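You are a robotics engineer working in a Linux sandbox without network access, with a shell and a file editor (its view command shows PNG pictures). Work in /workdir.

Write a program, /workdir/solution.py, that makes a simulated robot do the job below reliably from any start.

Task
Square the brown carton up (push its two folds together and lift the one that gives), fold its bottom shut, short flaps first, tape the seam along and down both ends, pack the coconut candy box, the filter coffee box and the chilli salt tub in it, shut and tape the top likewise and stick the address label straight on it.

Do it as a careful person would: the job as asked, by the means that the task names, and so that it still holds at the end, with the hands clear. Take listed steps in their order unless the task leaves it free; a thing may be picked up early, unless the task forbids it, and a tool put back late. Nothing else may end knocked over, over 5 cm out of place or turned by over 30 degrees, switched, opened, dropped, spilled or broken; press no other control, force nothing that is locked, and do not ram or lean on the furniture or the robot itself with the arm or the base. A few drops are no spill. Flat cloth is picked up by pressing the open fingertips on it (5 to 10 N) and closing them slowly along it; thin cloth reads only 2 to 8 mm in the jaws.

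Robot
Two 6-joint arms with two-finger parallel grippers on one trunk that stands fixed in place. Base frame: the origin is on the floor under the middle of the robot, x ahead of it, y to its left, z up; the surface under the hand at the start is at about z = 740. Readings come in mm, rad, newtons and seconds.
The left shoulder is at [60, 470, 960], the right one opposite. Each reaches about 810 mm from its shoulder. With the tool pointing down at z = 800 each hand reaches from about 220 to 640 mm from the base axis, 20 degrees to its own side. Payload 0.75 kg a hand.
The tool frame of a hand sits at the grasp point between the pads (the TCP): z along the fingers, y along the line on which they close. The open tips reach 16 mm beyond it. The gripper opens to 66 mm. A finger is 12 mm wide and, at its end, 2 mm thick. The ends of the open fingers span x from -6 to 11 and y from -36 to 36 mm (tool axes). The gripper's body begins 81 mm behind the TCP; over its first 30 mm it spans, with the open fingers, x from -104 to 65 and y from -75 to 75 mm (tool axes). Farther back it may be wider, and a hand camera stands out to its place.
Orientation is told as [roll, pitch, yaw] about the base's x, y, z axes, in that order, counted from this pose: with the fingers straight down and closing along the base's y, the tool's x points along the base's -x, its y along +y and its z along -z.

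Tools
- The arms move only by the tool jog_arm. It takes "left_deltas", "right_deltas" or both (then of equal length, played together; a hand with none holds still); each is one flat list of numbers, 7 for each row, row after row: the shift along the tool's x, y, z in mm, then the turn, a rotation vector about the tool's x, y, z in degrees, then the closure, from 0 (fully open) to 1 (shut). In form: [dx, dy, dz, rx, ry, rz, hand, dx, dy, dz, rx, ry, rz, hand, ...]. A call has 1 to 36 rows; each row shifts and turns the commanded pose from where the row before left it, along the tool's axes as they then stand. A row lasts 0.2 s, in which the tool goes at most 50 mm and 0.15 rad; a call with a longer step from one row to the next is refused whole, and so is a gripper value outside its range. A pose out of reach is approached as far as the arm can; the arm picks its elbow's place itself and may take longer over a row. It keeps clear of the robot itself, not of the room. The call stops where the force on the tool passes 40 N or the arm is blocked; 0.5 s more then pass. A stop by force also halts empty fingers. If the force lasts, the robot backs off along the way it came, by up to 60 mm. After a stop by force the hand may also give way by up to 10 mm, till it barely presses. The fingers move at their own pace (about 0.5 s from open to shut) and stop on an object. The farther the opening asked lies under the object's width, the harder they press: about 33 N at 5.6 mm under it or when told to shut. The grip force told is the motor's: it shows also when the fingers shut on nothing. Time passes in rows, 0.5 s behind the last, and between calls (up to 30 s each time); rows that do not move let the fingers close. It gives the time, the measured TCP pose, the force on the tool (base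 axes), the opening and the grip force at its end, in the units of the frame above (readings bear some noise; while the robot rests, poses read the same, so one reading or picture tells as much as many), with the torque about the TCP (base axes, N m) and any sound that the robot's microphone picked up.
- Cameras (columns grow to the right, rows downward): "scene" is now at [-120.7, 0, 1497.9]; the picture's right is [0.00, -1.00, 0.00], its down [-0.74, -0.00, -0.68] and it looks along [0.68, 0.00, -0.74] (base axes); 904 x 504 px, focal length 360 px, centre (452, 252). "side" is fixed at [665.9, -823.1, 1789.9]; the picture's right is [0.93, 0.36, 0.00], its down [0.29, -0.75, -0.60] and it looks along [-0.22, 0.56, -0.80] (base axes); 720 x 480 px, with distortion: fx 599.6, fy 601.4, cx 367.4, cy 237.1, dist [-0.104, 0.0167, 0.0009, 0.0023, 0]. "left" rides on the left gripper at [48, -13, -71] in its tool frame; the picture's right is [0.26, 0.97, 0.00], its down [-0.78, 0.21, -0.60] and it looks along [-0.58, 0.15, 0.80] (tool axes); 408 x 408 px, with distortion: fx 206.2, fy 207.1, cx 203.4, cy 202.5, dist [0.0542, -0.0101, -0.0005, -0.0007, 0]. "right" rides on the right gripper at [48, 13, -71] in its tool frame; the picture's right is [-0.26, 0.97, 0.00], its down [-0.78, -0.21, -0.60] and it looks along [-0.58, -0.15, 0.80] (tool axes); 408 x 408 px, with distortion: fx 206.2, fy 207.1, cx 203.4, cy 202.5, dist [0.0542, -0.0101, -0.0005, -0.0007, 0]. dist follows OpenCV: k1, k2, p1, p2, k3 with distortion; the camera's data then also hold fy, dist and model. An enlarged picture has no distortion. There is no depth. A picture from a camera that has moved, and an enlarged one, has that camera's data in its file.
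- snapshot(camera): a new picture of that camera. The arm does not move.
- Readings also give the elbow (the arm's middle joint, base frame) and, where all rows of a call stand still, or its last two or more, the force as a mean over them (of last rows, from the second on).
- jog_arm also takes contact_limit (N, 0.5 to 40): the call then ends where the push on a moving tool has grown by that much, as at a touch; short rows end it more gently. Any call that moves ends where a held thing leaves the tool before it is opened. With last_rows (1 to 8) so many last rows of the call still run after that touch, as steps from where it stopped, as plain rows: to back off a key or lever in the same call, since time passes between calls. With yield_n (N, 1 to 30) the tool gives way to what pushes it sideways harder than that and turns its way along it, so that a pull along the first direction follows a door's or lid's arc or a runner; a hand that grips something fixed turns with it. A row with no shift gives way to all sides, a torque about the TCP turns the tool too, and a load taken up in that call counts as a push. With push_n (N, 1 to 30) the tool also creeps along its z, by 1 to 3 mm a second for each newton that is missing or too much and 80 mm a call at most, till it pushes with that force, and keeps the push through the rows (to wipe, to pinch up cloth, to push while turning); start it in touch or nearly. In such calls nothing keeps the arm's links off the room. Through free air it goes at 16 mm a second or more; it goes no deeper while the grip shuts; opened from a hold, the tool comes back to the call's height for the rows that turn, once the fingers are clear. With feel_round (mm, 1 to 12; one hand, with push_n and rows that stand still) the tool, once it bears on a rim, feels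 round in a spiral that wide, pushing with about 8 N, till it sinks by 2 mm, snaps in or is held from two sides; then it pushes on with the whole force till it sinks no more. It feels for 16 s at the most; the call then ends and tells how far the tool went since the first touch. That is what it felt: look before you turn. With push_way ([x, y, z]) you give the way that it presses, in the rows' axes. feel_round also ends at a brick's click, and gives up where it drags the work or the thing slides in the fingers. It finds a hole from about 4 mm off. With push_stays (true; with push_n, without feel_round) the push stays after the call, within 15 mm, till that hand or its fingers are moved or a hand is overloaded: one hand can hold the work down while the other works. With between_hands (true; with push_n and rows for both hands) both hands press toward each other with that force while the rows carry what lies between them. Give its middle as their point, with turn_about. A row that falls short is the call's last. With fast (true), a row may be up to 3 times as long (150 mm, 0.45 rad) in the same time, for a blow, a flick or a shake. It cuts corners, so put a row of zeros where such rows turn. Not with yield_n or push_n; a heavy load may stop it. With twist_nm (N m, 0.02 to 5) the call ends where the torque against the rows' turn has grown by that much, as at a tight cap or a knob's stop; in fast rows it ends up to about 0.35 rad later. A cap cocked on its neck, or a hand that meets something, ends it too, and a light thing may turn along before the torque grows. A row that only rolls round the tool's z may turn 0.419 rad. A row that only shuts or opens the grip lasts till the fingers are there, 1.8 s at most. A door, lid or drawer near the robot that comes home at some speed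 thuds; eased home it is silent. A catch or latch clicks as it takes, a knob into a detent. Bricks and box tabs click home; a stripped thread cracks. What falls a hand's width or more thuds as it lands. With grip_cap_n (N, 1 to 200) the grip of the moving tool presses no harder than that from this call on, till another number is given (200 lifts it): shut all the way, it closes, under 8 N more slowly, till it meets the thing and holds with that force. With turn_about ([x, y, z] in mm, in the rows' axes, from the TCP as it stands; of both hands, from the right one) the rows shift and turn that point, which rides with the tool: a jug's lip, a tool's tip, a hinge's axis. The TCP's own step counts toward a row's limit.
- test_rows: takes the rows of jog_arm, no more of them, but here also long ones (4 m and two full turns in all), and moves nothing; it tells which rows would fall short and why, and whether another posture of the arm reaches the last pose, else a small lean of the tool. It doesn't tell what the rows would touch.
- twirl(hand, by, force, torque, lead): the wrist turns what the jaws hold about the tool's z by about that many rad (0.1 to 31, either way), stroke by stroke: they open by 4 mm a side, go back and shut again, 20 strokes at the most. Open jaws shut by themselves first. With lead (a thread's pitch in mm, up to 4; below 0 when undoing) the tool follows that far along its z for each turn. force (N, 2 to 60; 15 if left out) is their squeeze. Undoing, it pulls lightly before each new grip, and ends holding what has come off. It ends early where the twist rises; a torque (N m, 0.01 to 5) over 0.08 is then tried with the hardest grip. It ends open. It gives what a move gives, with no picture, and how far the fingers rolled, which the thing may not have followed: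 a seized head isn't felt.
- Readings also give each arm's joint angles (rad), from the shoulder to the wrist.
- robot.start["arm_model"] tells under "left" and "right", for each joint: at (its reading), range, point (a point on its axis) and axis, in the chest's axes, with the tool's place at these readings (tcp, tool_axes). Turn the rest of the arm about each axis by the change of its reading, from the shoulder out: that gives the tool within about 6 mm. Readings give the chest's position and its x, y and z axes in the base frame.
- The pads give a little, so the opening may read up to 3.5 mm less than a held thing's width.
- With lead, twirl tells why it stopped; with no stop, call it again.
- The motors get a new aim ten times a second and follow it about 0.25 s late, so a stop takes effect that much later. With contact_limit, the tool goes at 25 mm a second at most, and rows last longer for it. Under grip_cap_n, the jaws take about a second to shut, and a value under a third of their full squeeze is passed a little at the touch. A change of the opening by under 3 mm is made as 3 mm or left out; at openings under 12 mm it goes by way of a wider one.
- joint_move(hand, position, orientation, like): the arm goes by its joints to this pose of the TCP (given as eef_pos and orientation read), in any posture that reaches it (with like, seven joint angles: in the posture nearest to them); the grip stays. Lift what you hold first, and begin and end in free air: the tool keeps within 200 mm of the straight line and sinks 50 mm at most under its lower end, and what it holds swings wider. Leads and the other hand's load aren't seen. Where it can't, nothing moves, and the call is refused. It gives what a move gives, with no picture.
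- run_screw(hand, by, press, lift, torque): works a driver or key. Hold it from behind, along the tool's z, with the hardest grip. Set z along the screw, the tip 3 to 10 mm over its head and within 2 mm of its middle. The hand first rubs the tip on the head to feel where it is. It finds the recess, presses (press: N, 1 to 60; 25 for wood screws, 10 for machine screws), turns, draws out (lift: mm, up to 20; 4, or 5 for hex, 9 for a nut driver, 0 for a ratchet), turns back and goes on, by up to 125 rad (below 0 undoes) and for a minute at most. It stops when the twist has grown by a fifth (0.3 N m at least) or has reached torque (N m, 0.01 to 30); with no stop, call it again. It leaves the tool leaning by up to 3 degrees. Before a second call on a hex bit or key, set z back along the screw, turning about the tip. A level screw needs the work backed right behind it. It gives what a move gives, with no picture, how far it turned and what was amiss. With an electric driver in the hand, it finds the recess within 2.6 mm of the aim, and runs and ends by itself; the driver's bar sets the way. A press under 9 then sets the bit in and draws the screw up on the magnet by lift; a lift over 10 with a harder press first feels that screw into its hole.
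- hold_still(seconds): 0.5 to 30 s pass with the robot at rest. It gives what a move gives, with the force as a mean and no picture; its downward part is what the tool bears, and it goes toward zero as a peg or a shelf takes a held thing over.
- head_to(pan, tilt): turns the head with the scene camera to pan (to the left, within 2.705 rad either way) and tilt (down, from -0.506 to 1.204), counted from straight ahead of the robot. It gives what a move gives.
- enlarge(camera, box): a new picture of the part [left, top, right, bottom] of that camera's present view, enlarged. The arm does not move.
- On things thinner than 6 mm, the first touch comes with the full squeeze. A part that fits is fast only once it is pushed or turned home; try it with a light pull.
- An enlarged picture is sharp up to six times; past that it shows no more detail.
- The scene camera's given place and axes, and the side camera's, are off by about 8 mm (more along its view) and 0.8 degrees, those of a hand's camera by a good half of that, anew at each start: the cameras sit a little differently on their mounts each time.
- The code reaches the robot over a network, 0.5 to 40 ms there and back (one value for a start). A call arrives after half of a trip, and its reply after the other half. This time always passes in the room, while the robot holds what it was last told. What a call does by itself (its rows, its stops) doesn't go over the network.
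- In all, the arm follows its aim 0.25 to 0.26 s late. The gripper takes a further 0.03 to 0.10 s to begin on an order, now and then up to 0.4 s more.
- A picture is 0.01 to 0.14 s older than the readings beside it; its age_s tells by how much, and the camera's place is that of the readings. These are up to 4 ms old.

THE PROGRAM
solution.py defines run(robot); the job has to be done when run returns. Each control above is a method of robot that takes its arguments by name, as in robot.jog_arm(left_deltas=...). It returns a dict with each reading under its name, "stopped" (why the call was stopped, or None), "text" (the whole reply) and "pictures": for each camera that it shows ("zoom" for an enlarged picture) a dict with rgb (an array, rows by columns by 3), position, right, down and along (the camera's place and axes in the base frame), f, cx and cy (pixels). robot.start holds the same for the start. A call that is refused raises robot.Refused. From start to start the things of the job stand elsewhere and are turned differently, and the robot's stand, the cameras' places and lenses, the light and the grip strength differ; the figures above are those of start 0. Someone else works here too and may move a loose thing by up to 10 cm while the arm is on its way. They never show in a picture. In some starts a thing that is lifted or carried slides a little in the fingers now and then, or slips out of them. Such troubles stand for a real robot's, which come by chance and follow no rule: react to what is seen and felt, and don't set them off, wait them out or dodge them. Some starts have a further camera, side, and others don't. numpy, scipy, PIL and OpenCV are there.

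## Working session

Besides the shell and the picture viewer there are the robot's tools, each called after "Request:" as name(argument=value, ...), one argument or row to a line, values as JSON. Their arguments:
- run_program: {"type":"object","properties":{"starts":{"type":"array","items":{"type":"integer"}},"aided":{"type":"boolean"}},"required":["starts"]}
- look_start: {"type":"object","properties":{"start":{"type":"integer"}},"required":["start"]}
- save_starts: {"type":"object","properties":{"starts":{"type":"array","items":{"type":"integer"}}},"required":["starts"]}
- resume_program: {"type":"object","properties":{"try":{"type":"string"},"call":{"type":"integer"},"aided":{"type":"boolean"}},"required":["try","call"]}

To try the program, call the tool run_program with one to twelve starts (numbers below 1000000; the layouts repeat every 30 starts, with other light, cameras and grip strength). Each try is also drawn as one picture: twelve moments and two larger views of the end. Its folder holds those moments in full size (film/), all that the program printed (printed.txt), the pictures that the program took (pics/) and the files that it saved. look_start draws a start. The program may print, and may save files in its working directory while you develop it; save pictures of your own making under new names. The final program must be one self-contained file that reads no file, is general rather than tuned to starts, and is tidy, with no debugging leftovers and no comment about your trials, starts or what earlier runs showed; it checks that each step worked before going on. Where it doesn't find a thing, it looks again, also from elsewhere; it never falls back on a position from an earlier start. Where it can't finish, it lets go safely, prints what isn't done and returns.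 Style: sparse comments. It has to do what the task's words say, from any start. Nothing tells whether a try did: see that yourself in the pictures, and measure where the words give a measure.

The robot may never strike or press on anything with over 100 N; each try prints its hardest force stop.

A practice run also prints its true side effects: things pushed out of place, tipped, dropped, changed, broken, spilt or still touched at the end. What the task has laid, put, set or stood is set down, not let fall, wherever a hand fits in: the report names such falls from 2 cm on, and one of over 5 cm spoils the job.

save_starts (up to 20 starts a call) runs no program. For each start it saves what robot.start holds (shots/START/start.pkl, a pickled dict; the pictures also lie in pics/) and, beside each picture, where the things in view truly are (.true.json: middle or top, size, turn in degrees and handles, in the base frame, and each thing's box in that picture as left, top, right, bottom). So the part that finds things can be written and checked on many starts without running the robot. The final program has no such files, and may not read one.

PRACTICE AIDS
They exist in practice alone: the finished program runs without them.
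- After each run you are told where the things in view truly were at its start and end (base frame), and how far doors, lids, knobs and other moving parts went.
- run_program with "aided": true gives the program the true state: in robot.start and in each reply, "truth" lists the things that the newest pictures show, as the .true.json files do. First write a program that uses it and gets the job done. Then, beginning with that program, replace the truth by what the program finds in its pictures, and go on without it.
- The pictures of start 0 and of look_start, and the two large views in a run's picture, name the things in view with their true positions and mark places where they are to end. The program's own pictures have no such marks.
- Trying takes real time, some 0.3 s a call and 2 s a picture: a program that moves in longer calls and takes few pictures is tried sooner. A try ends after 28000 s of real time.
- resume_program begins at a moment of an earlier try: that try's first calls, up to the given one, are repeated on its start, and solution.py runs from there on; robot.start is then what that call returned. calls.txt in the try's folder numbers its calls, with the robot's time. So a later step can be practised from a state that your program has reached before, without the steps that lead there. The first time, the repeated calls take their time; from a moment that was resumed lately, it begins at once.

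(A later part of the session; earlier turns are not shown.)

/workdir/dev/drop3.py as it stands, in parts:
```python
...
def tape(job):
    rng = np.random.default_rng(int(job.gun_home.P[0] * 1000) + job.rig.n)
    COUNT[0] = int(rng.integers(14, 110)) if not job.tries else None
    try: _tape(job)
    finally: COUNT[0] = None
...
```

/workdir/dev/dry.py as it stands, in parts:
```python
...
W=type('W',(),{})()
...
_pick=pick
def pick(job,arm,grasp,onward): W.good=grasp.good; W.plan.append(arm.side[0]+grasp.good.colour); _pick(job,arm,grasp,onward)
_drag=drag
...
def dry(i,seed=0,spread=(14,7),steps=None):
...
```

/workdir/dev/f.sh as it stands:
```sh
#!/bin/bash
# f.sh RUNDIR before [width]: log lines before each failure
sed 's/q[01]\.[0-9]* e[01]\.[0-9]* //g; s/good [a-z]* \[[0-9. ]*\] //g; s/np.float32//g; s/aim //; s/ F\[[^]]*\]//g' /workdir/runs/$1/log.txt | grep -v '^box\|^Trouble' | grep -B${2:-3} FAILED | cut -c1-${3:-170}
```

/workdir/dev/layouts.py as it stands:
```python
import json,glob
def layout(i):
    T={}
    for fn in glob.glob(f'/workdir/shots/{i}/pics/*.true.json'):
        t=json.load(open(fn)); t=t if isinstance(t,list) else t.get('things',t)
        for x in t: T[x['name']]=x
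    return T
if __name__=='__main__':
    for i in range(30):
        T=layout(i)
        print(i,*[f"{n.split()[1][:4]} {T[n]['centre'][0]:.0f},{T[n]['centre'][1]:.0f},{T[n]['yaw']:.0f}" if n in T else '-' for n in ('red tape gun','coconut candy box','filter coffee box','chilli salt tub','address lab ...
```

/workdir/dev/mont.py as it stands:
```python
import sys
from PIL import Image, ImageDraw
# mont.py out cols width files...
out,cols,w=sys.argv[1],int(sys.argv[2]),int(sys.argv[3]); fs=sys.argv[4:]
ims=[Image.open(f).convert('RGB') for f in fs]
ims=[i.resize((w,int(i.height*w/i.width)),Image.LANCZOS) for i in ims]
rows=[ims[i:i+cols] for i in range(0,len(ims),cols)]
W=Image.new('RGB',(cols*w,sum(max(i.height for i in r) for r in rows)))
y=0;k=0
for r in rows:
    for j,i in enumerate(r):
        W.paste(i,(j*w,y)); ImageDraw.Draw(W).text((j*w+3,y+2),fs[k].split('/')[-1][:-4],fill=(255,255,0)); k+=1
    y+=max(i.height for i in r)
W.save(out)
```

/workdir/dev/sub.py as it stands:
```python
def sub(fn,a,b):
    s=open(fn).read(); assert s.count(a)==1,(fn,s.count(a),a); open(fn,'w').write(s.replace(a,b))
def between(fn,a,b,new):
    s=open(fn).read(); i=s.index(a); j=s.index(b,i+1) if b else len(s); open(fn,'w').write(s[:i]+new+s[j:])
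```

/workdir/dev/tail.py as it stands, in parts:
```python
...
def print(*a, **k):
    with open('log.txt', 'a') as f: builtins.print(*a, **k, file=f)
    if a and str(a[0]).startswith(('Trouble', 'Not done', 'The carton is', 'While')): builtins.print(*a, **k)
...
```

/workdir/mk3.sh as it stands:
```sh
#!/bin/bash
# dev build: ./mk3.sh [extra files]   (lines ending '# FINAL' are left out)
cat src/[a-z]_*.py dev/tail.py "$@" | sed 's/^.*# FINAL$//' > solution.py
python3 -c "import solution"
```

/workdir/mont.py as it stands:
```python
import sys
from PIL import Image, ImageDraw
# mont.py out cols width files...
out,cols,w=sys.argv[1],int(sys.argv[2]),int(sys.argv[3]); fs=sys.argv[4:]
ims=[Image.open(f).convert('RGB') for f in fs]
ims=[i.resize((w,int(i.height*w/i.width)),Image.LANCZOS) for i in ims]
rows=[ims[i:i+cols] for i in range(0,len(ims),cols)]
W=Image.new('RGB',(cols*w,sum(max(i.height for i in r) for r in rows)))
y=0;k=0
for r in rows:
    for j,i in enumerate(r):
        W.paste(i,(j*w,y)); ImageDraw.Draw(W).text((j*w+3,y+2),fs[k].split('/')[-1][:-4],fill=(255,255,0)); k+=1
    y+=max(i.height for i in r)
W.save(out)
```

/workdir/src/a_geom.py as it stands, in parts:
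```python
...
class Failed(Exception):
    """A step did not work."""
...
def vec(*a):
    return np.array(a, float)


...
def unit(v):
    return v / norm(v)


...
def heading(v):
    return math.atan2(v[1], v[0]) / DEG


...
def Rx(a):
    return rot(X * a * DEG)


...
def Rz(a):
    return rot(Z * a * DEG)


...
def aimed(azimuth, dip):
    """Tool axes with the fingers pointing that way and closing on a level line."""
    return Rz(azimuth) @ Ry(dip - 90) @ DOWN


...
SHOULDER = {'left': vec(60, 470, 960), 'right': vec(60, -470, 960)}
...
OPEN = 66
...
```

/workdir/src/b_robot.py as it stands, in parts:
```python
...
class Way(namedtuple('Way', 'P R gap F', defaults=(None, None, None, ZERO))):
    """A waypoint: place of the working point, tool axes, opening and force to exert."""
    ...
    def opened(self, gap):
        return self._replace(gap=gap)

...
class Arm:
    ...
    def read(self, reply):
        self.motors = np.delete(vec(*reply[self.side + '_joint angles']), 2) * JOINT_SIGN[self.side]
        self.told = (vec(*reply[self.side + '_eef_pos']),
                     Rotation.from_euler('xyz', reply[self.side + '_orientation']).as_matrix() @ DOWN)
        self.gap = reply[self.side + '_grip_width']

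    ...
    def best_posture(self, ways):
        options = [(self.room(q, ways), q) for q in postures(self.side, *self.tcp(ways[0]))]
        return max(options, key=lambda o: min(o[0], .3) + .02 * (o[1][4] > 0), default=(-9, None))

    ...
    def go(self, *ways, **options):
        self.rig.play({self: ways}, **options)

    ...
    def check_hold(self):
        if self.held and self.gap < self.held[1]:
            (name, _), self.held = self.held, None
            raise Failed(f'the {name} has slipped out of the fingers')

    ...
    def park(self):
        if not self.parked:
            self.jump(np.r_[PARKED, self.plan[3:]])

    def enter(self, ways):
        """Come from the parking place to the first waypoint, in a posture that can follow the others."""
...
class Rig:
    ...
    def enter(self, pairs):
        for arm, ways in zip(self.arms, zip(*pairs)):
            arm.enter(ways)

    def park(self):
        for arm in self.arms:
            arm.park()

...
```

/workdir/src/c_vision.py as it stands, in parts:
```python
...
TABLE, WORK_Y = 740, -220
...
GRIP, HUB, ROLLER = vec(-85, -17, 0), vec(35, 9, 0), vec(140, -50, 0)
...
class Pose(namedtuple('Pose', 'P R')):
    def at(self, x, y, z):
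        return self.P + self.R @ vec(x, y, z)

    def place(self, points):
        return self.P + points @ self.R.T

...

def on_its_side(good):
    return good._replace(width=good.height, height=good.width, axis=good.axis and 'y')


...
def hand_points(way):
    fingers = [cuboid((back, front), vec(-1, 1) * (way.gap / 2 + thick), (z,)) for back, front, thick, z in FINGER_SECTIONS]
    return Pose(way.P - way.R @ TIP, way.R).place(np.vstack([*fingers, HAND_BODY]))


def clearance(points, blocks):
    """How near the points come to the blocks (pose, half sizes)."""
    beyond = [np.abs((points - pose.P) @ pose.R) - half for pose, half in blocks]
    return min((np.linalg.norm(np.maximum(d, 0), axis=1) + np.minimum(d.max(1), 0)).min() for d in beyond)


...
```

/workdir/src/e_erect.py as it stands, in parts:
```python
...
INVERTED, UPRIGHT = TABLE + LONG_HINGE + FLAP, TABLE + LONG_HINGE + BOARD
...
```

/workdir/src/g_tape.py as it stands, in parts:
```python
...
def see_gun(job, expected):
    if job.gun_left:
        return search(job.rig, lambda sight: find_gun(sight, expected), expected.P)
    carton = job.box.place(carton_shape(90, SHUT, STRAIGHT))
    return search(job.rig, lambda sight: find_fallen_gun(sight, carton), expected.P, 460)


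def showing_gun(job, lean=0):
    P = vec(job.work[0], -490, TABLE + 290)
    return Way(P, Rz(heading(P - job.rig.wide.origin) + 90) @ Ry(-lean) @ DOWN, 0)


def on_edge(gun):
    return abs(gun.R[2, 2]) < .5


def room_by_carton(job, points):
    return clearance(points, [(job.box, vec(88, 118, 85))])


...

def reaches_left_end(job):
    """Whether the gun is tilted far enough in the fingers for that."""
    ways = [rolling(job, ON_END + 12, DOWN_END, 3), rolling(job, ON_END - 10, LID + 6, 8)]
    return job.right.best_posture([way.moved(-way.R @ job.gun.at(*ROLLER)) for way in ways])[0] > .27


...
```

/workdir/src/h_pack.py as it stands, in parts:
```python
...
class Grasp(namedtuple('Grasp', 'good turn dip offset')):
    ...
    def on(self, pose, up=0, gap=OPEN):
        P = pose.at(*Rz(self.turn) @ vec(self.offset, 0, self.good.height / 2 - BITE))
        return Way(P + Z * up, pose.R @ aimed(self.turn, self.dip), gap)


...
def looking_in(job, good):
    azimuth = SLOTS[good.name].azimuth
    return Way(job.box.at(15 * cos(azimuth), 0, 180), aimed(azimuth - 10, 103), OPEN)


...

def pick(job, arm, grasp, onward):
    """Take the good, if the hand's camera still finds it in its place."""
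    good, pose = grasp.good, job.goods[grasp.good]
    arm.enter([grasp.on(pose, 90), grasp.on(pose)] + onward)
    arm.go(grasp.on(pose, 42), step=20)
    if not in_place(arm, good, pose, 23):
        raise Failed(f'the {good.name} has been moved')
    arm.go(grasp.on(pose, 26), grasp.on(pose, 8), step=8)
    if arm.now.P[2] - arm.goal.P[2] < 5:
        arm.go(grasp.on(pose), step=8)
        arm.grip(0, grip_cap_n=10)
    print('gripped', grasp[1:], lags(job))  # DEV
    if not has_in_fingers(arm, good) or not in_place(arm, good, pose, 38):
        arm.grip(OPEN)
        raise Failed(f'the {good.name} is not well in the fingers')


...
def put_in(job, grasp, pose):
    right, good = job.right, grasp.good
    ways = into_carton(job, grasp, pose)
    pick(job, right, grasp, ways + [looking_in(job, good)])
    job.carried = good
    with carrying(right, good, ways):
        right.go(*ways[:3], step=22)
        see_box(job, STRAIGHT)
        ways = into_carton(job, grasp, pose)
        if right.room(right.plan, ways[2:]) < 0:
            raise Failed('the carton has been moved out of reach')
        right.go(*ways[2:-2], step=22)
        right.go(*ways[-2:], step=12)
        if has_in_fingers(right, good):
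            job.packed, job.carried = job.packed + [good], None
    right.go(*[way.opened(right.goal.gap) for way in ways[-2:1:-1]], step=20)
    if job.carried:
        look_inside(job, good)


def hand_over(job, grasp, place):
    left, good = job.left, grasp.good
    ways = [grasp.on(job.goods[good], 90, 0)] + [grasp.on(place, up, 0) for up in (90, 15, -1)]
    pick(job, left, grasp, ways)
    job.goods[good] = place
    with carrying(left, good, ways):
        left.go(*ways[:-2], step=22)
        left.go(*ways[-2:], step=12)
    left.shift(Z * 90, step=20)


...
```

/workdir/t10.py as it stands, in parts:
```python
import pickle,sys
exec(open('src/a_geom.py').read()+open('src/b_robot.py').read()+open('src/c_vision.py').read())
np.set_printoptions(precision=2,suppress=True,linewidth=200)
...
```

View /workdir/v/a.png

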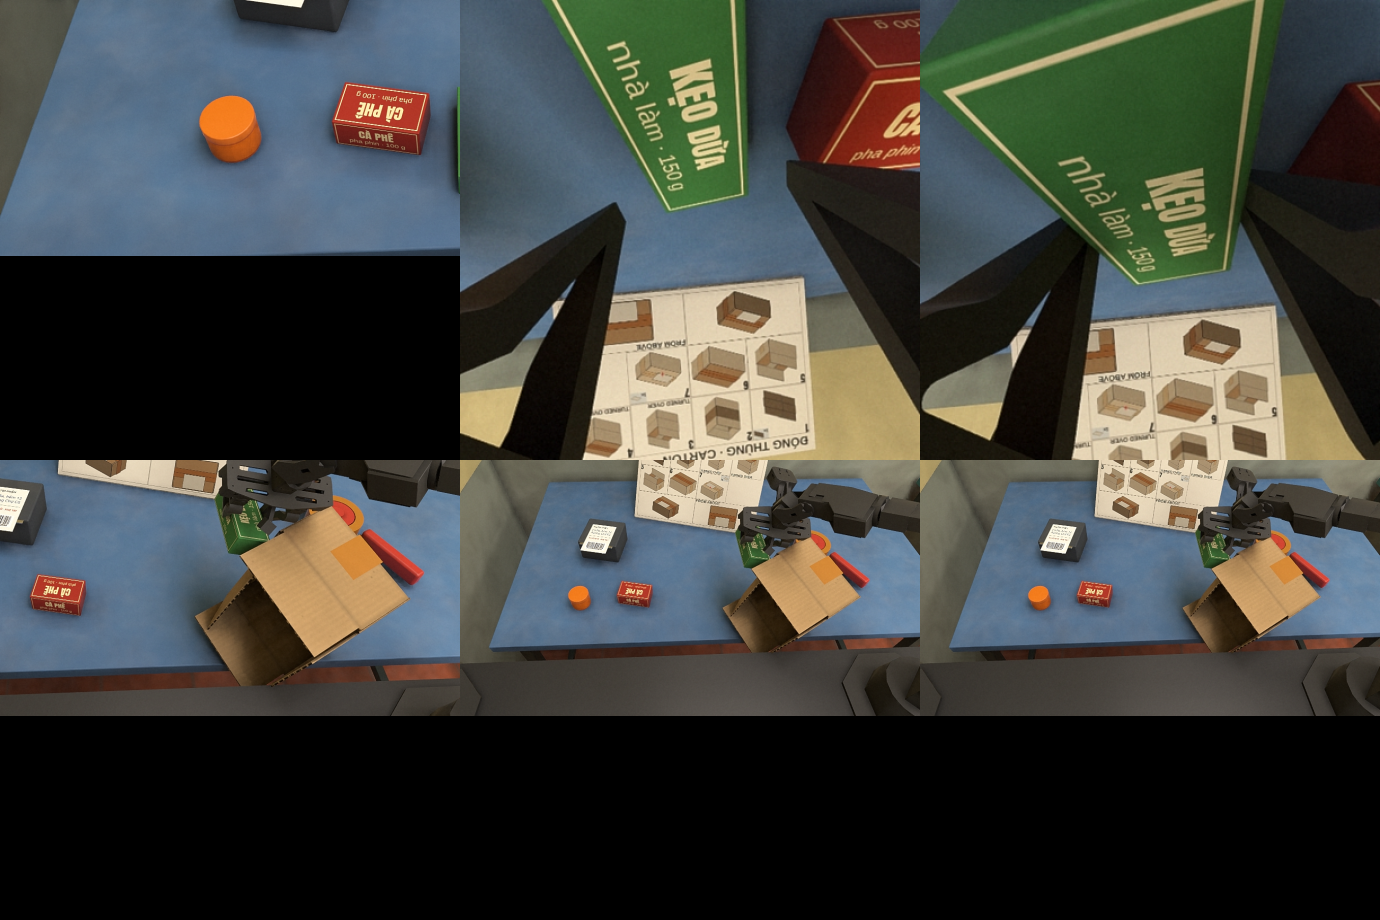

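```bash
cd /workdir && python3 - <<'EOF'
exec(open('dev/off.py').read())
run='095_start17'
calls=[l.split() for l in open(f'runs/{run}/calls.txt') if l[0].isdigit()]
print([ (c[0],c[-1]) for c in calls[515:536]])
import os
fs=sorted(glob.glob(f'runs/{run}/pics/*.png'),key=lambda f:int(f.split('/')[-1].split('_')[0]))
sc=[f for f in fs if 'scene' in f]
# map zoom pictures to calls
z=[int(c[0]) for c in calls if c[-1]=='enlarge']; zf=[f for f in fs if 'zoom' in f]
m=dict(zip(z[-len(zf):],zf)); a=int(m[525].split('/')[-1].split('_')[0]); b=int(m[533].split('/')[-1].split('_')[0])
sel=[f for f in fs if a-2<=int(f.split('/')[-1].split('_')[0])<=b+1]; print(sel)
ims=[]
for f in sel:
    if 'scene' in f:
        im=Image.open(f).convert('RGB').crop((400,150,700,380)).resize((690,529),Image.LANCZOS); ims.append(np.array(im))
Image.fromarray(np.hstack(ims[-3:-1] if len(ims)>2 else ims)).save('v/a.png')
EOF
grep -h "gripped\|^carried" runs/090_start77/log.txt | cut -c1-150
```

```text
[('516', 'snapshot'), ('517', 'enlarge'), ('518', 'enlarge'), ('519', 'enlarge'), ('520', 'enlarge'), ('521', 'joint_move'), ('522', 'joint_move'), ('523', 'jog_arm'), ('524', 'jog_arm'), ('525', 'enlarge'), ('526', 'snapshot'), ('527', 'jog_arm'), ('528', 'jog_arm'), ('529', 'jog_arm'), ('530', 'enlarge'), ('531', 'snapshot'), ('532', 'jog_arm'), ('533', 'enlarge'), ('534', 'snapshot'), ('535', 'enlarge'), ('536', 'snapshot')]
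['runs/095_start17/pics/549_zoom.png', 'runs/095_start17/pics/550_scene.png', 'runs/095_start17/pics/554_zoom.png', 'runs/095_start17/pics/555_scene.png', 'runs/095_start17/pics/557_zoom.png', 'runs/095_start17/pics/558_scene.png']
gripped (0, 70, 0) l [-3 1 -6] F[-2 2 2] w50 r [3 -2 -8] F[2 -1 -1] w58
carried l [-2 -1 1] F[-4 7 7] w50 r [4 -2 -8] F[2 0 0] w58 | good [0 -2 0] yaw 0 tilt 0 | true [362 -222 792] 0.0 tilt
gripped (0, 65, 14) l [2 -1 -7] F[4 0 2] w62 r [-1 -1 -4] F[1 0 2] w49
carried l [2 -1 -8] F[3 0 2] w62 r [2 1 0] F[-1 -3 2] w49 | good [-12 -2 3] yaw -1 tilt 14 | true [362 -222 792] 0.0 tilt
gripped (0, 85, 0) l [0 1 -1] F[4 -2 5] w53 r [2 1 -4] F[4 1 2] w66
carried l [-2 -2 0] F[-2 1 5] w53 r [2 1 -4] F[4 1 4] w66 | good [-4 -5 -6] yaw -51 tilt 0 | true [362 -221 792] 0.0 tilt
gripped (0, 65, 0) l [2 -1 -5] F[5 0 3] w66 r [-1 -2 -4] F[-1 -6 4] w53
carried l [1 -1 -6] F[4 0 2] w66 r [-1 0 0] F[0 0 4] w53 | good [-4 -1 -2] yaw -51 tilt 0 | true [362 -221 792] 0.0 tilt
gripped (0, 65, 0) l [1 -1 -5] F[2 0 -1] w66 r [-1 -1 -4] F[4 4 4] w51
carried l [1 -1 -6] F[2 0 0] w66 r [2 1 5] F[-2 -2 10] w51 | good [2 -2 5] yaw -1 tilt 1 | true [362 -222 792] 0.0 tilt
```

View /workdir/v/a.png

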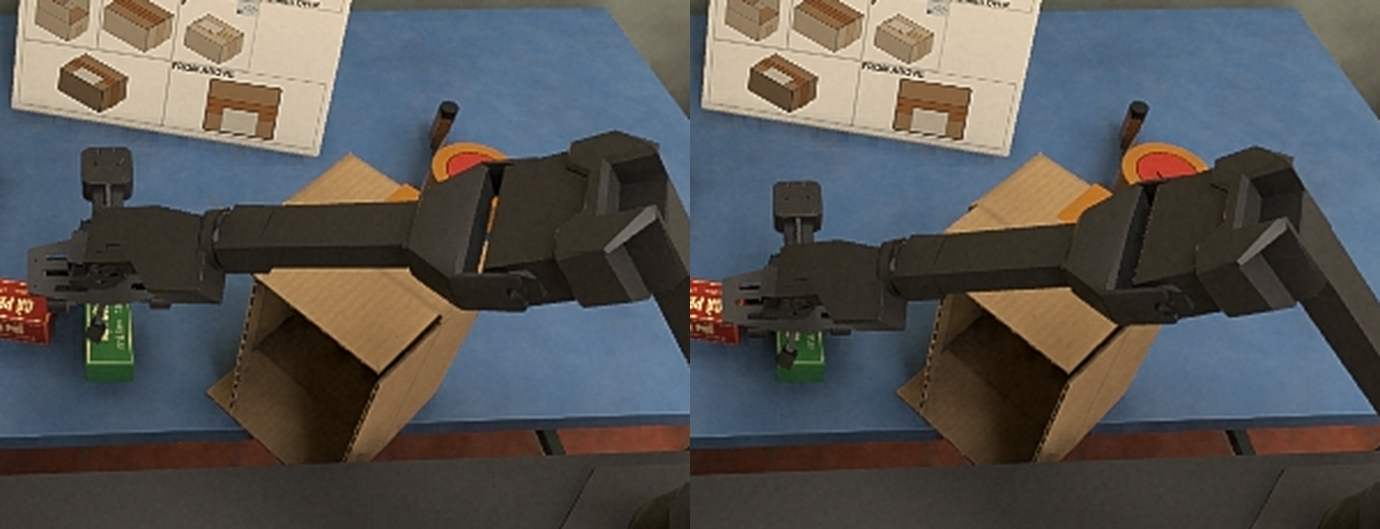

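```bash
cd /workdir && cat > /tmp/t.py <<'EOF'
exec(open('dev/dry.py').read().split("if __name__")[0])
for i in range(30):
    dry(i,spread=(5,2)); print(i,[f'{s}.{a}.{k[0]}={v:.0f}' for (s,a,k),v in W.notes.items() if 'jumpbox' in k and v<45], W.plan)
EOF
python3 /tmp/t.py | cut -c1-260; sed -n '521,523p' runs/095_start17/calls.txt; head -3 runs/095_start17/calls.txt; ls runs/095_start17 | grep -v png
```

```text
0 ['3shut.crease/jump.r=9', '3shut.fold_long_flaps/jump.r=21', '7pack.pick/jump.r=42', '8shut.crease/jump.r=9', '8shut.fold_long_flaps/jump.r=21'] ['lgreen', 'rgreen', 'lred', 'rred', 'lcard', 'rcard']
1 ['3shut.fold_short_flaps/jump.r=45', '3shut.crease/jump.r=9', '3shut.fold_long_flaps/jump.r=21', '7pack.pick/jump.r=42', '8shut.crease/jump.r=9', '8shut.fold_long_flaps/jump.r=21'] ['lgreen', 'rgreen', 'lred', 'rred', 'lcard', 'rcard']
2 ['3shut.fold_short_flaps/jump.r=41', '3shut.crease/jump.r=9', '3shut.fold_long_flaps/jump.r=21', '7pack.pick/jump.r=21', '8shut.crease/jump.r=9', '8shut.fold_long_flaps/jump.r=21'] ['rgreen', 'lred', 'rred', 'lcard', 'rcard']
3 ['3shut.fold_short_flaps/jump.r=44', '3shut.crease/jump.r=9', '3shut.fold_long_flaps/jump.r=21', '7pack.pick/jump.r=44', '8shut.crease/jump.r=9', '8shut.fold_long_flaps/jump.r=21'] ['lgreen', 'rgreen', 'lred', 'rred', 'rcard']
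4 ['3shut.fold_short_flaps/jump.r=44', '3shut.crease/jump.r=9', '3shut.fold_long_flaps/jump.r=21', '7pack.pick/jump.r=40', '8shut.crease/jump.r=9', '8shut.fold_long_flaps/jump.r=21'] ['lgreen', 'rgreen', 'lred', 'rred', 'lcard', 'rcard']
5 ['3shut.fold_short_flaps/jump.r=40', '3shut.crease/jump.r=9', '3shut.fold_long_flaps/jump.r=21', '8shut.crease/jump.r=9', '8shut.fold_long_flaps/jump.r=21'] ['lgreen', 'rgreen', 'rred', 'lcard', 'rcard']
6 ['3shut.fold_short_flaps/jump.r=45', '3shut.crease/jump.r=9', '3shut.fold_long_flaps/jump.r=21', '7pack.pick/jump.r=44', '8shut.crease/jump.r=9', '8shut.fold_long_flaps/jump.r=21'] ['lgreen', 'rgreen', 'lred', 'rred', 'lcard', 'rcard']
7 ['3shut.crease/jump.r=9', '3shut.fold_long_flaps/jump.r=21', '7pack.pick/jump.r=41', '8shut.crease/jump.r=9', '8shut.fold_long_flaps/jump.r=21'] ['rgreen', 'lred', 'rred', 'lcard', 'rcard']
8 ['3shut.fold_short_flaps/jump.r=43', '3shut.crease/jump.r=9', '3shut.fold_long_flaps/jump.r=21', '7pack.pick/jump.r=43', '8shut.crease/jump.r=9', '8shut.fold_long_flaps/jump.r=21'] ['lgreen', 'rgreen', 'lred', 'rred', 'lcard', 'rcard']
9 ['3shut.crease/jump.r=9', '3shut.fold_long_flaps/jump.r=21', '7pack.pick/jump.r=44', '8shut.crease/jump.r=9', '8shut.fold_long_flaps/jump.r=21'] ['lgreen', 'rgreen', 'lred', 'rred', 'lcard', 'rcard']
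10 ['3shut.crease/jump.r=9', '3shut.fold_long_flaps/jump.r=21', '8shut.crease/jump.r=9', '8shut.fold_long_flaps/jump.r=21'] ['lgreen', 'rgreen', 'lred', 'rred', 'lcard', 'rcard']
11 ['3shut.fold_short_flaps/jump.r=42', '3shut.crease/jump.r=9', '3shut.fold_long_flaps/jump.r=21', '7pack.pick/jump.r=35', '8shut.crease/jump.r=9', '8shut.fold_long_flaps/jump.r=21'] ['lgreen', 'rgreen', 'lred', 'rred', 'lcard', 'rcard']
12 ['3shut.fold_short_flaps/jump.r=44', '3shut.crease/jump.r=9', '3shut.fold_long_flaps/jump.r=21', '7pack.pick/jump.r=44', '8shut.crease/jump.r=9', '8shut.fold_long_flaps/jump.r=21'] ['rgreen', 'lred', 'rred', 'lcard', 'rcard']
13 ['3shut.fold_short_flaps/jump.r=43', '3shut.crease/jump.r=9', '3shut.fold_long_flaps/jump.r=21', '7pack.pick/jump.r=33', '8shut.crease/jump.r=9', '8shut.fold_long_flaps/jump.r=21'] ['lgreen', 'rgreen', 'lred', 'rred', 'rcard']
14 ['3shut.crease/jump.r=9', '3shut.fold_long_flaps/jump.r=21', '7pack.pick/jump.r=43', '8shut.crease/jump.r=9', '8shut.fold_long_flaps/jump.r=21'] ['lgreen', 'rgreen', 'lred', 'rred', 'lcard', 'rcard']
15 ['3shut.fold_short_flaps/jump.r=44', '3shut.crease/jump.r=9', '3shut.fold_long_flaps/jump.r=21', '8shut.crease/jump.r=9', '8shut.fold_long_flaps/jump.r=21'] ['rgreen', 'lred', 'rred', 'lcard', 'rcard']
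16 ['3shut.crease/jump.r=9', '3shut.fold_long_flaps/jump.r=21', '7pack.pick/jump.r=41', '8shut.crease/jump.r=9', '8shut.fold_long_flaps/jump.r=21'] ['lgreen', 'rgreen', 'lred', 'rred', 'lcard', 'rcard']
17 ['3shut.crease/jump.r=9', '3shut.fold_long_flaps/jump.r=21', '7pack.pick/jump.r=2', '8shut.crease/jump.r=9', '8shut.fold_long_flaps/jump.r=21'] ['lgreen', 'rgreen', 'rred', 'lcard', 'rcard']
18 ['3shut.crease/jump.r=9', '3shut.fold_long_flaps/jump.r=21', '7pack.pick/jump.r=44', '8shut.crease/jump.r=9', '8shut.fold_long_flaps/jump.r=21'] ['lgreen', 'rgreen', 'lred', 'rred', 'lcard', 'rcard']
19 ['3shut.fold_short_flaps/jump.r=45', '3shut.crease/jump.r=9', '3shut.fold_long_flaps/jump.r=21', '7pack.pick/jump.r=15', '8shut.crease/jump.r=9', '8shut.fold_long_flaps/jump.r=21'] ['lred', 'rred', 'rcard', 'draggreen', 'draggreen', 'rgreen']
20 ['3shut.crease/jump.r=9', '3shut.fold_long_flaps/jump.r=21', '7pack.pick/jump.r=39', '8shut.crease/jump.r=9', '8shut.fold_long_flaps/jump.r=21'] ['lgreen', 'rgreen', 'lred', 'rred', 'lcard', 'rcard']
21 ['3shut.fold_short_flaps/jump.r=44', '3shut.crease/jump.r=9', '3shut.fold_long_flaps/jump.r=21', '7pack.pick/jump.r=39', '8shut.crease/jump.r=9', '8shut.fold_long_flaps/jump.r=21'] ['rgreen', 'lred', 'rred', 'lcard', 'rcard']
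22 ['3shut.crease/jump.r=9', '3shut.fold_long_flaps/jump.r=21', '7pack.pick/jump.r=41', '8shut.crease/jump.r=9', '8shut.fold_long_flaps/jump.r=21'] ['rgreen', 'lred', 'rred', 'lcard', 'rcard']
23 ['3shut.fold_short_flaps/jump.r=44', '3shut.crease/jump.r=9', '3shut.fold_long_flaps/jump.r=21', '7pack.pick/jump.r=43', '8shut.crease/jump.r=9', '8shut.fold_long_flaps/jump.r=21'] ['lgreen', 'rgreen', 'lred', 'rred', 'lcard', 'rcard']
24 ['3shut.fold_short_flaps/jump.r=43', '3shut.crease/jump.r=9', '3shut.fold_long_flaps/jump.r=21', '7pack.pick/jump.r=43', '8shut.crease/jump.r=9', '8shut.fold_long_flaps/jump.r=21'] ['lgreen', 'rgreen', 'lred', 'rred', 'lcard', 'rcard']
25 ['3shut.crease/jump.r=9', '3shut.fold_long_flaps/jump.r=21', '8shut.crease/jump.r=9', '8shut.fold_long_flaps/jump.r=21'] ['rgreen', 'lred', 'rred', 'lcard', 'rcard']
26 ['3shut.fold_short_flaps/jump.r=43', '3shut.crease/jump.r=9', '3shut.fold_long_flaps/jump.r=21', '7pack.pick/jump.r=43', '8shut.crease/jump.r=9', '8shut.fold_long_flaps/jump.r=21'] ['rred', 'lcard', 'rcard', 'draggreen', 'lgreen', 'rgreen']
27 ['3shut.fold_short_flaps/jump.r=43', '3shut.crease/jump.r=9', '3shut.fold_long_flaps/jump.r=21', '7pack.pick/jump.r=39', '8shut.crease/jump.r=9', '8shut.fold_long_flaps/jump.r=21'] ['rgreen', 'lred', 'rred', 'lcard', 'rcard']
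28 ['3shut.crease/jump.r=9', '3shut.fold_long_flaps/jump.r=21', '7pack.pick/jump.r=43', '8shut.crease/jump.r=9', '8shut.fold_long_flaps/jump.r=21'] ['lgreen', 'rgreen', 'lred', 'rred', 'lcard', 'rcard']
29 ['3shut.fold_short_flaps/jump.r=43', '3shut.crease/jump.r=9', '3shut.fold_long_flaps/jump.r=21', '7pack.pick/jump.r=40', '8shut.crease/jump.r=9', '8shut.fold_long_flaps/jump.r=21'] ['lgreen', 'rgreen', 'lred', 'rred', 'lcard', 'rcard']
521 638.6 s joint_move
522 640.6 s joint_move
523 641.8 s jog_arm
1 1.8 s joint_move
2 3.4 s joint_move
3 4.6 s head_to
calls.txt
film
log.txt
pics
printed.txt
solution.py
state2.pkl
```

```bash
cd /workdir && python3 - <<'EOF'
exec(open('dev/sub.py').read())
f='src/h_pack.py'
sub(f,'''def pick(job, arm, grasp, onward):
    """Take the good, if the hand's camera still finds it in its place."""
    good, pose = grasp.good, job.goods[grasp.good]
    arm.enter([grasp.on(pose, 90), grasp.on(pose)] + onward)
    arm.go(grasp.on(pose, 42), step=20)
''','''def pick(job, arm, grasp, entry, onward):
    """Take the good, if the hand's camera still finds it in its place."""
    good, pose = grasp.good, job.goods[grasp.good]
    arm.enter([entry.opened(OPEN), grasp.on(pose, 90), grasp.on(pose)] + onward)
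    arm.go(grasp.on(pose, 90), grasp.on(pose, 42), step=20)
''')
sub(f,"pick(job, right, grasp, ways + [looking_in(job, good)])","pick(job, right, grasp, ways[1], ways + [looking_in(job, good)])")
sub(f,"pick(job, left, grasp, ways)","pick(job, left, grasp, ways[0], ways)")
sub('dev/dry.py',"def pick(job,arm,grasp,onward): W.good=grasp.good; W.plan.append(arm.side[0]+grasp.good.colour); _pick(job,arm,grasp,onward)","def pick(job,arm,grasp,*a): W.good=grasp.good; W.plan.append(arm.side[0]+grasp.good.colour); _pick(job,arm,grasp,*a)")
f='src/g_tape.py'
between(f,"def room_by_carton","def reaches_left_end",'''def hand_room(job, way):
    """How far the hand keeps from the carton and the robot's trunk."""
    return clearance(hand_points(way), [(job.box, vec(88, 118, 85)), TRUNK])


def draw_gun(job, gun):
    """Press on top of the roll and draw it to the open table; if it stands on edge, across, until it falls over."""
    right, hub = job.right, gun.at(*HUB)
    top, along, sink = hub + Z * 26, unit((showing_gun(job).P - Y * 40 - hub) * vec(1, 1, 0)), 0
    if on_edge(gun):
        top, along, sink = hub + Z * 54, gun.R[:, 2] * (1 if gun.R[:, 2] @ along > .3 else -1), 17

    def path(R):
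        return [Way(top + along * by + Z * up, R, 0, -Z * force) for by, up, force in (
            (0, 90, 0), (0, 20, 0), (0, 0, 0), (0, 0, 6), (45, 0, 6), (90, -sink, 3 if sink else 6), (90, 90, 0))]

    def worth(ways):
        return right.best_posture(ways)[0] > 0, min(20, *[hand_room(job, way) for way in ways])

    out, inward = heading(top - SHOULDER['right']), heading(job.box.P - top)
    ways = max((path(aimed(*lean)) for lean in ((out, 80), (out, 100), (inward, 65), (inward, 50))), key=worth)
    right.enter(ways)
    right.go(*ways[1:], step=12)
    right.park()


def find_gun_to_take(job):
    """Where the gun lies, after laying a fallen one flat and clear."""
    gun = see_gun(job, job.gun_home)
    for _ in range(4):
        room = min(hand_room(job, Way(gun.at(*GRIP) - Z * 16, aimed(heading(gun.R[:, 0]), dip), 58)) for dip in (75, 90))
        print('gun room', round(room), gun.R[2].round(1))  # DEV
        if job.gun_left or room > 10 and not on_edge(gun):
            return gun
        draw_gun(job, gun)
        gun = see_gun(job, gun)
    raise Failed('the tape gun does not lie free')


''')
sub(f,"P = vec(job.work[0], -490, TABLE + 290)","P = vec(job.work[0] + 60, -500, TABLE + 290)")
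sub('src/c_vision.py',"def on_its_side","""TRUNK = Pose(vec(0, 0, 900), np.eye(3)), vec(170, 700, 300)


def on_its_side""")
EOF
cat > /tmp/t.py <<'EOF'
exec(open('dev/dry.py').read().split("if __name__")[0])
for i in range(30):
    out=dry(i,spread=(14,7)); job=W.job; gun=job.gun_home; job.box=Pose(vec(*job.work[:2],INVERTED),np.eye(3))
    room = min(hand_room(job, Way(gun.at(*GRIP) - Z * 16, aimed(heading(gun.R[:, 0]), dip), 58)) for dip in (75, 90))
    print(i,round(room),out,[f'{s}.{a}.{k[0]}={v:.0f}' for (s,a,k),v in W.notes.items() if 'jumpbox' in k and v<45 and 'pack' in s])
for g in ((290,-454,-58,1),(295.6,-453.7,-45,0)):
    gun=Pose(vec(g[0],g[1],769),Rz(g[2])@Rx(180*g[3])); print([round(hand_room(job, Way(gun.at(*GRIP) - Z * 16, aimed(heading(gun.R[:, 0]), dip), 58))) for dip in (75, 90)])
EOF
python3 /tmp/t.py | cut -c1-200
```

```text
0 106 ['6turn_over.turn_over.r-things=-0', '7pack.withdraw.r-room=1', '7pack.withdraw/jump.r-room=1'] []
1 79 [] []
2 134 ['7pack.withdraw.r-room=3', '7pack.withdraw/jump.r-room=3'] []
3 50 [] []
4 87 ['7pack.pick.l-things=-0'] []
5 94 ['1square_up.square.l-things=3'] []
6 49 [] []
7 124 [] []
8 98 [] []
9 113 ['7pack.withdraw.r-room=3', '7pack.withdraw/jump.r-room=3'] []
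10 104 [] []
11 141 [] []
12 66 ['6turn_over.turn_over.r-things=-0', '7pack.withdraw.r-room=1', '7pack.withdraw/jump.r-room=1'] []
13 81 ['1square_up.crack.r-things=-1', '6turn_over.turn_over.r-things=-0', '7pack.withdraw.r-room=3', '7pack.withdraw/jump.r-room=3'] []
14 70 ['6turn_over.turn_over.r-things=-0', '7pack.withdraw.r-room=3', '7pack.withdraw/jump.r-room=3'] []
15 104 ['1square_up.square.l-things=3'] []
16 133 ['3shut.crease/jump.r-jumpbox=5', '7pack.pick.l-things=2'] []
17 131 [] []
18 71 [] []
19 63 ['1square_up.square.l-things=1', '6turn_over.turn_over.r-things=-0', '7pack.withdraw.r-room=4', '7pack.withdraw/jump.r-room=4'] []
20 80 [] []
21 113 [] []
22 139 [] []
23 107 ['7pack.withdraw.r-room=2', '7pack.withdraw/jump.r-room=2'] []
24 40 ['1square_up.make_room.r-things=-9', '1square_up.withdraw.r-things=-3', '1square_up.crack.r-things=-7', '1square_up.square.r-things=1'] []
25 81 ['1square_up.square.l-things=-2', '7pack.withdraw.r-room=1', '7pack.withdraw/jump.r-room=1', '7pack.pick.l-things=3'] []
26 153 ['1square_up.square.l-things=2'] []
27 110 ['1square_up.square.l-things=3', '2stand.stand.l-things=1', '8shut.crease/jump.r-jumpbox=7'] []
28 72 ['3shut.crease/jump.r-jumpbox=7', '7pack.withdraw.r-room=1', '7pack.withdraw/jump.r-room=1', '8shut.crease/jump.r-jumpbox=8'] []
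29 110 ['7pack.withdraw.r-room=3', '7pack.withdraw/jump.r-room=3'] []
[-23, -19]
[-33, -12]
```

```bash
cd /workdir && python3 mont.py v/a.png 3 460 runs/095_start27/fail262c.png runs/095_start27/fail262i.png runs/095_start27/none292c.png runs/095_start20/none618c.png runs/095_start17/fail329c.png runs/095_start17/fail312c.png; grep -l "slipped" runs/0[89]*/printed.txt | while read f; do d=$(dirname $f); case $d in *09[1345]_*) continue;; esac; echo "$d: $(grep -h slipped $f | sed 's/Trouble //; s/ has slipped out of the fingers//' | tr '\n' ' ')"; done
```

```text
runs/089_start35: taping the bottom: the tape gun. 
runs/089_start38: taping the top: the tape gun. 
runs/092_start143: packing the goods: the coconut candy box. 
runs/092_start145: taping the bottom: the tape gun. taping the top: the tape gun. 
runs/092_start148: packing the goods: the coconut candy box. 
```

View /workdir/v/a.png

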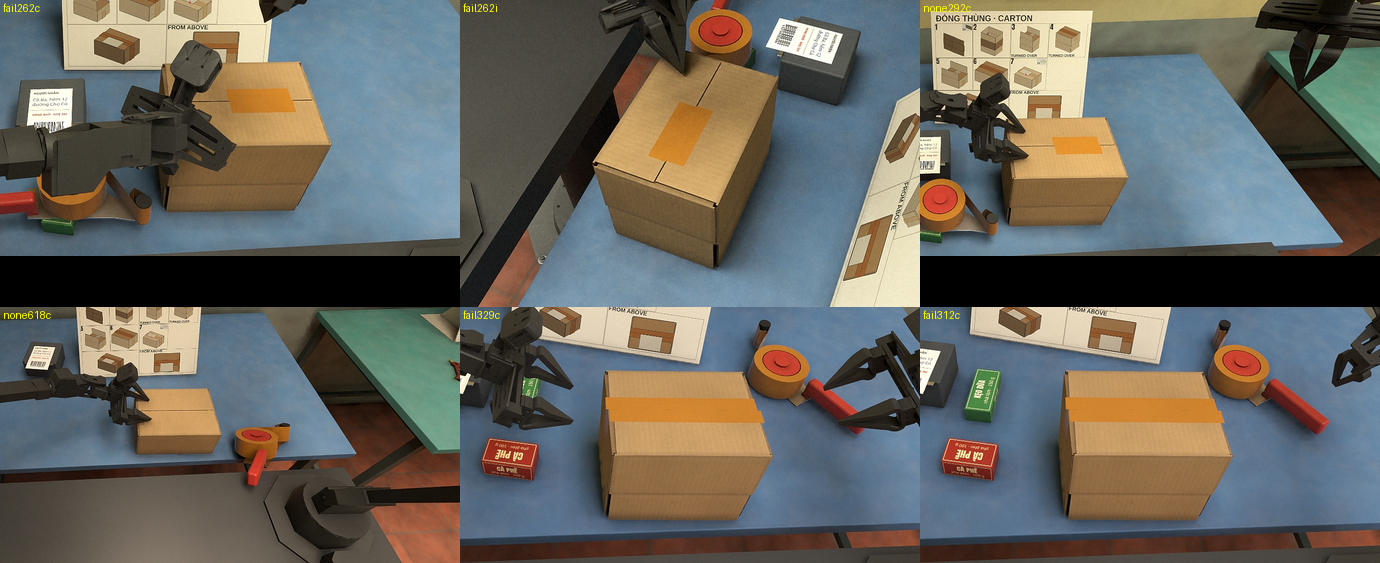

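```bash
cd /workdir && for d in 089_start35 089_start38; do dev/f.sh $d 2 200 | grep -B3 "tape" | head -8; done; grep -n "" runs/092_start145/printed.txt; sed -i 's/rng.integers(14, 110)/rng.integers(10, 72)/' dev/drop3.py; ./mk3.sh dev/drop3.py
```

```text
1:Trouble taping the bottom: the tape gun has slipped out of the fingers.
2:Trouble putting the tape gun down: the handle of the tape gun is not in the fingers.
3:Trouble putting the tape gun down: the handle of the tape gun is not in the fingers.
4:Trouble packing the goods: the chilli salt tub has been moved.
5:Trouble taping the top: the tape gun has slipped out of the fingers.
6:The carton is packed, taped and labelled.
```

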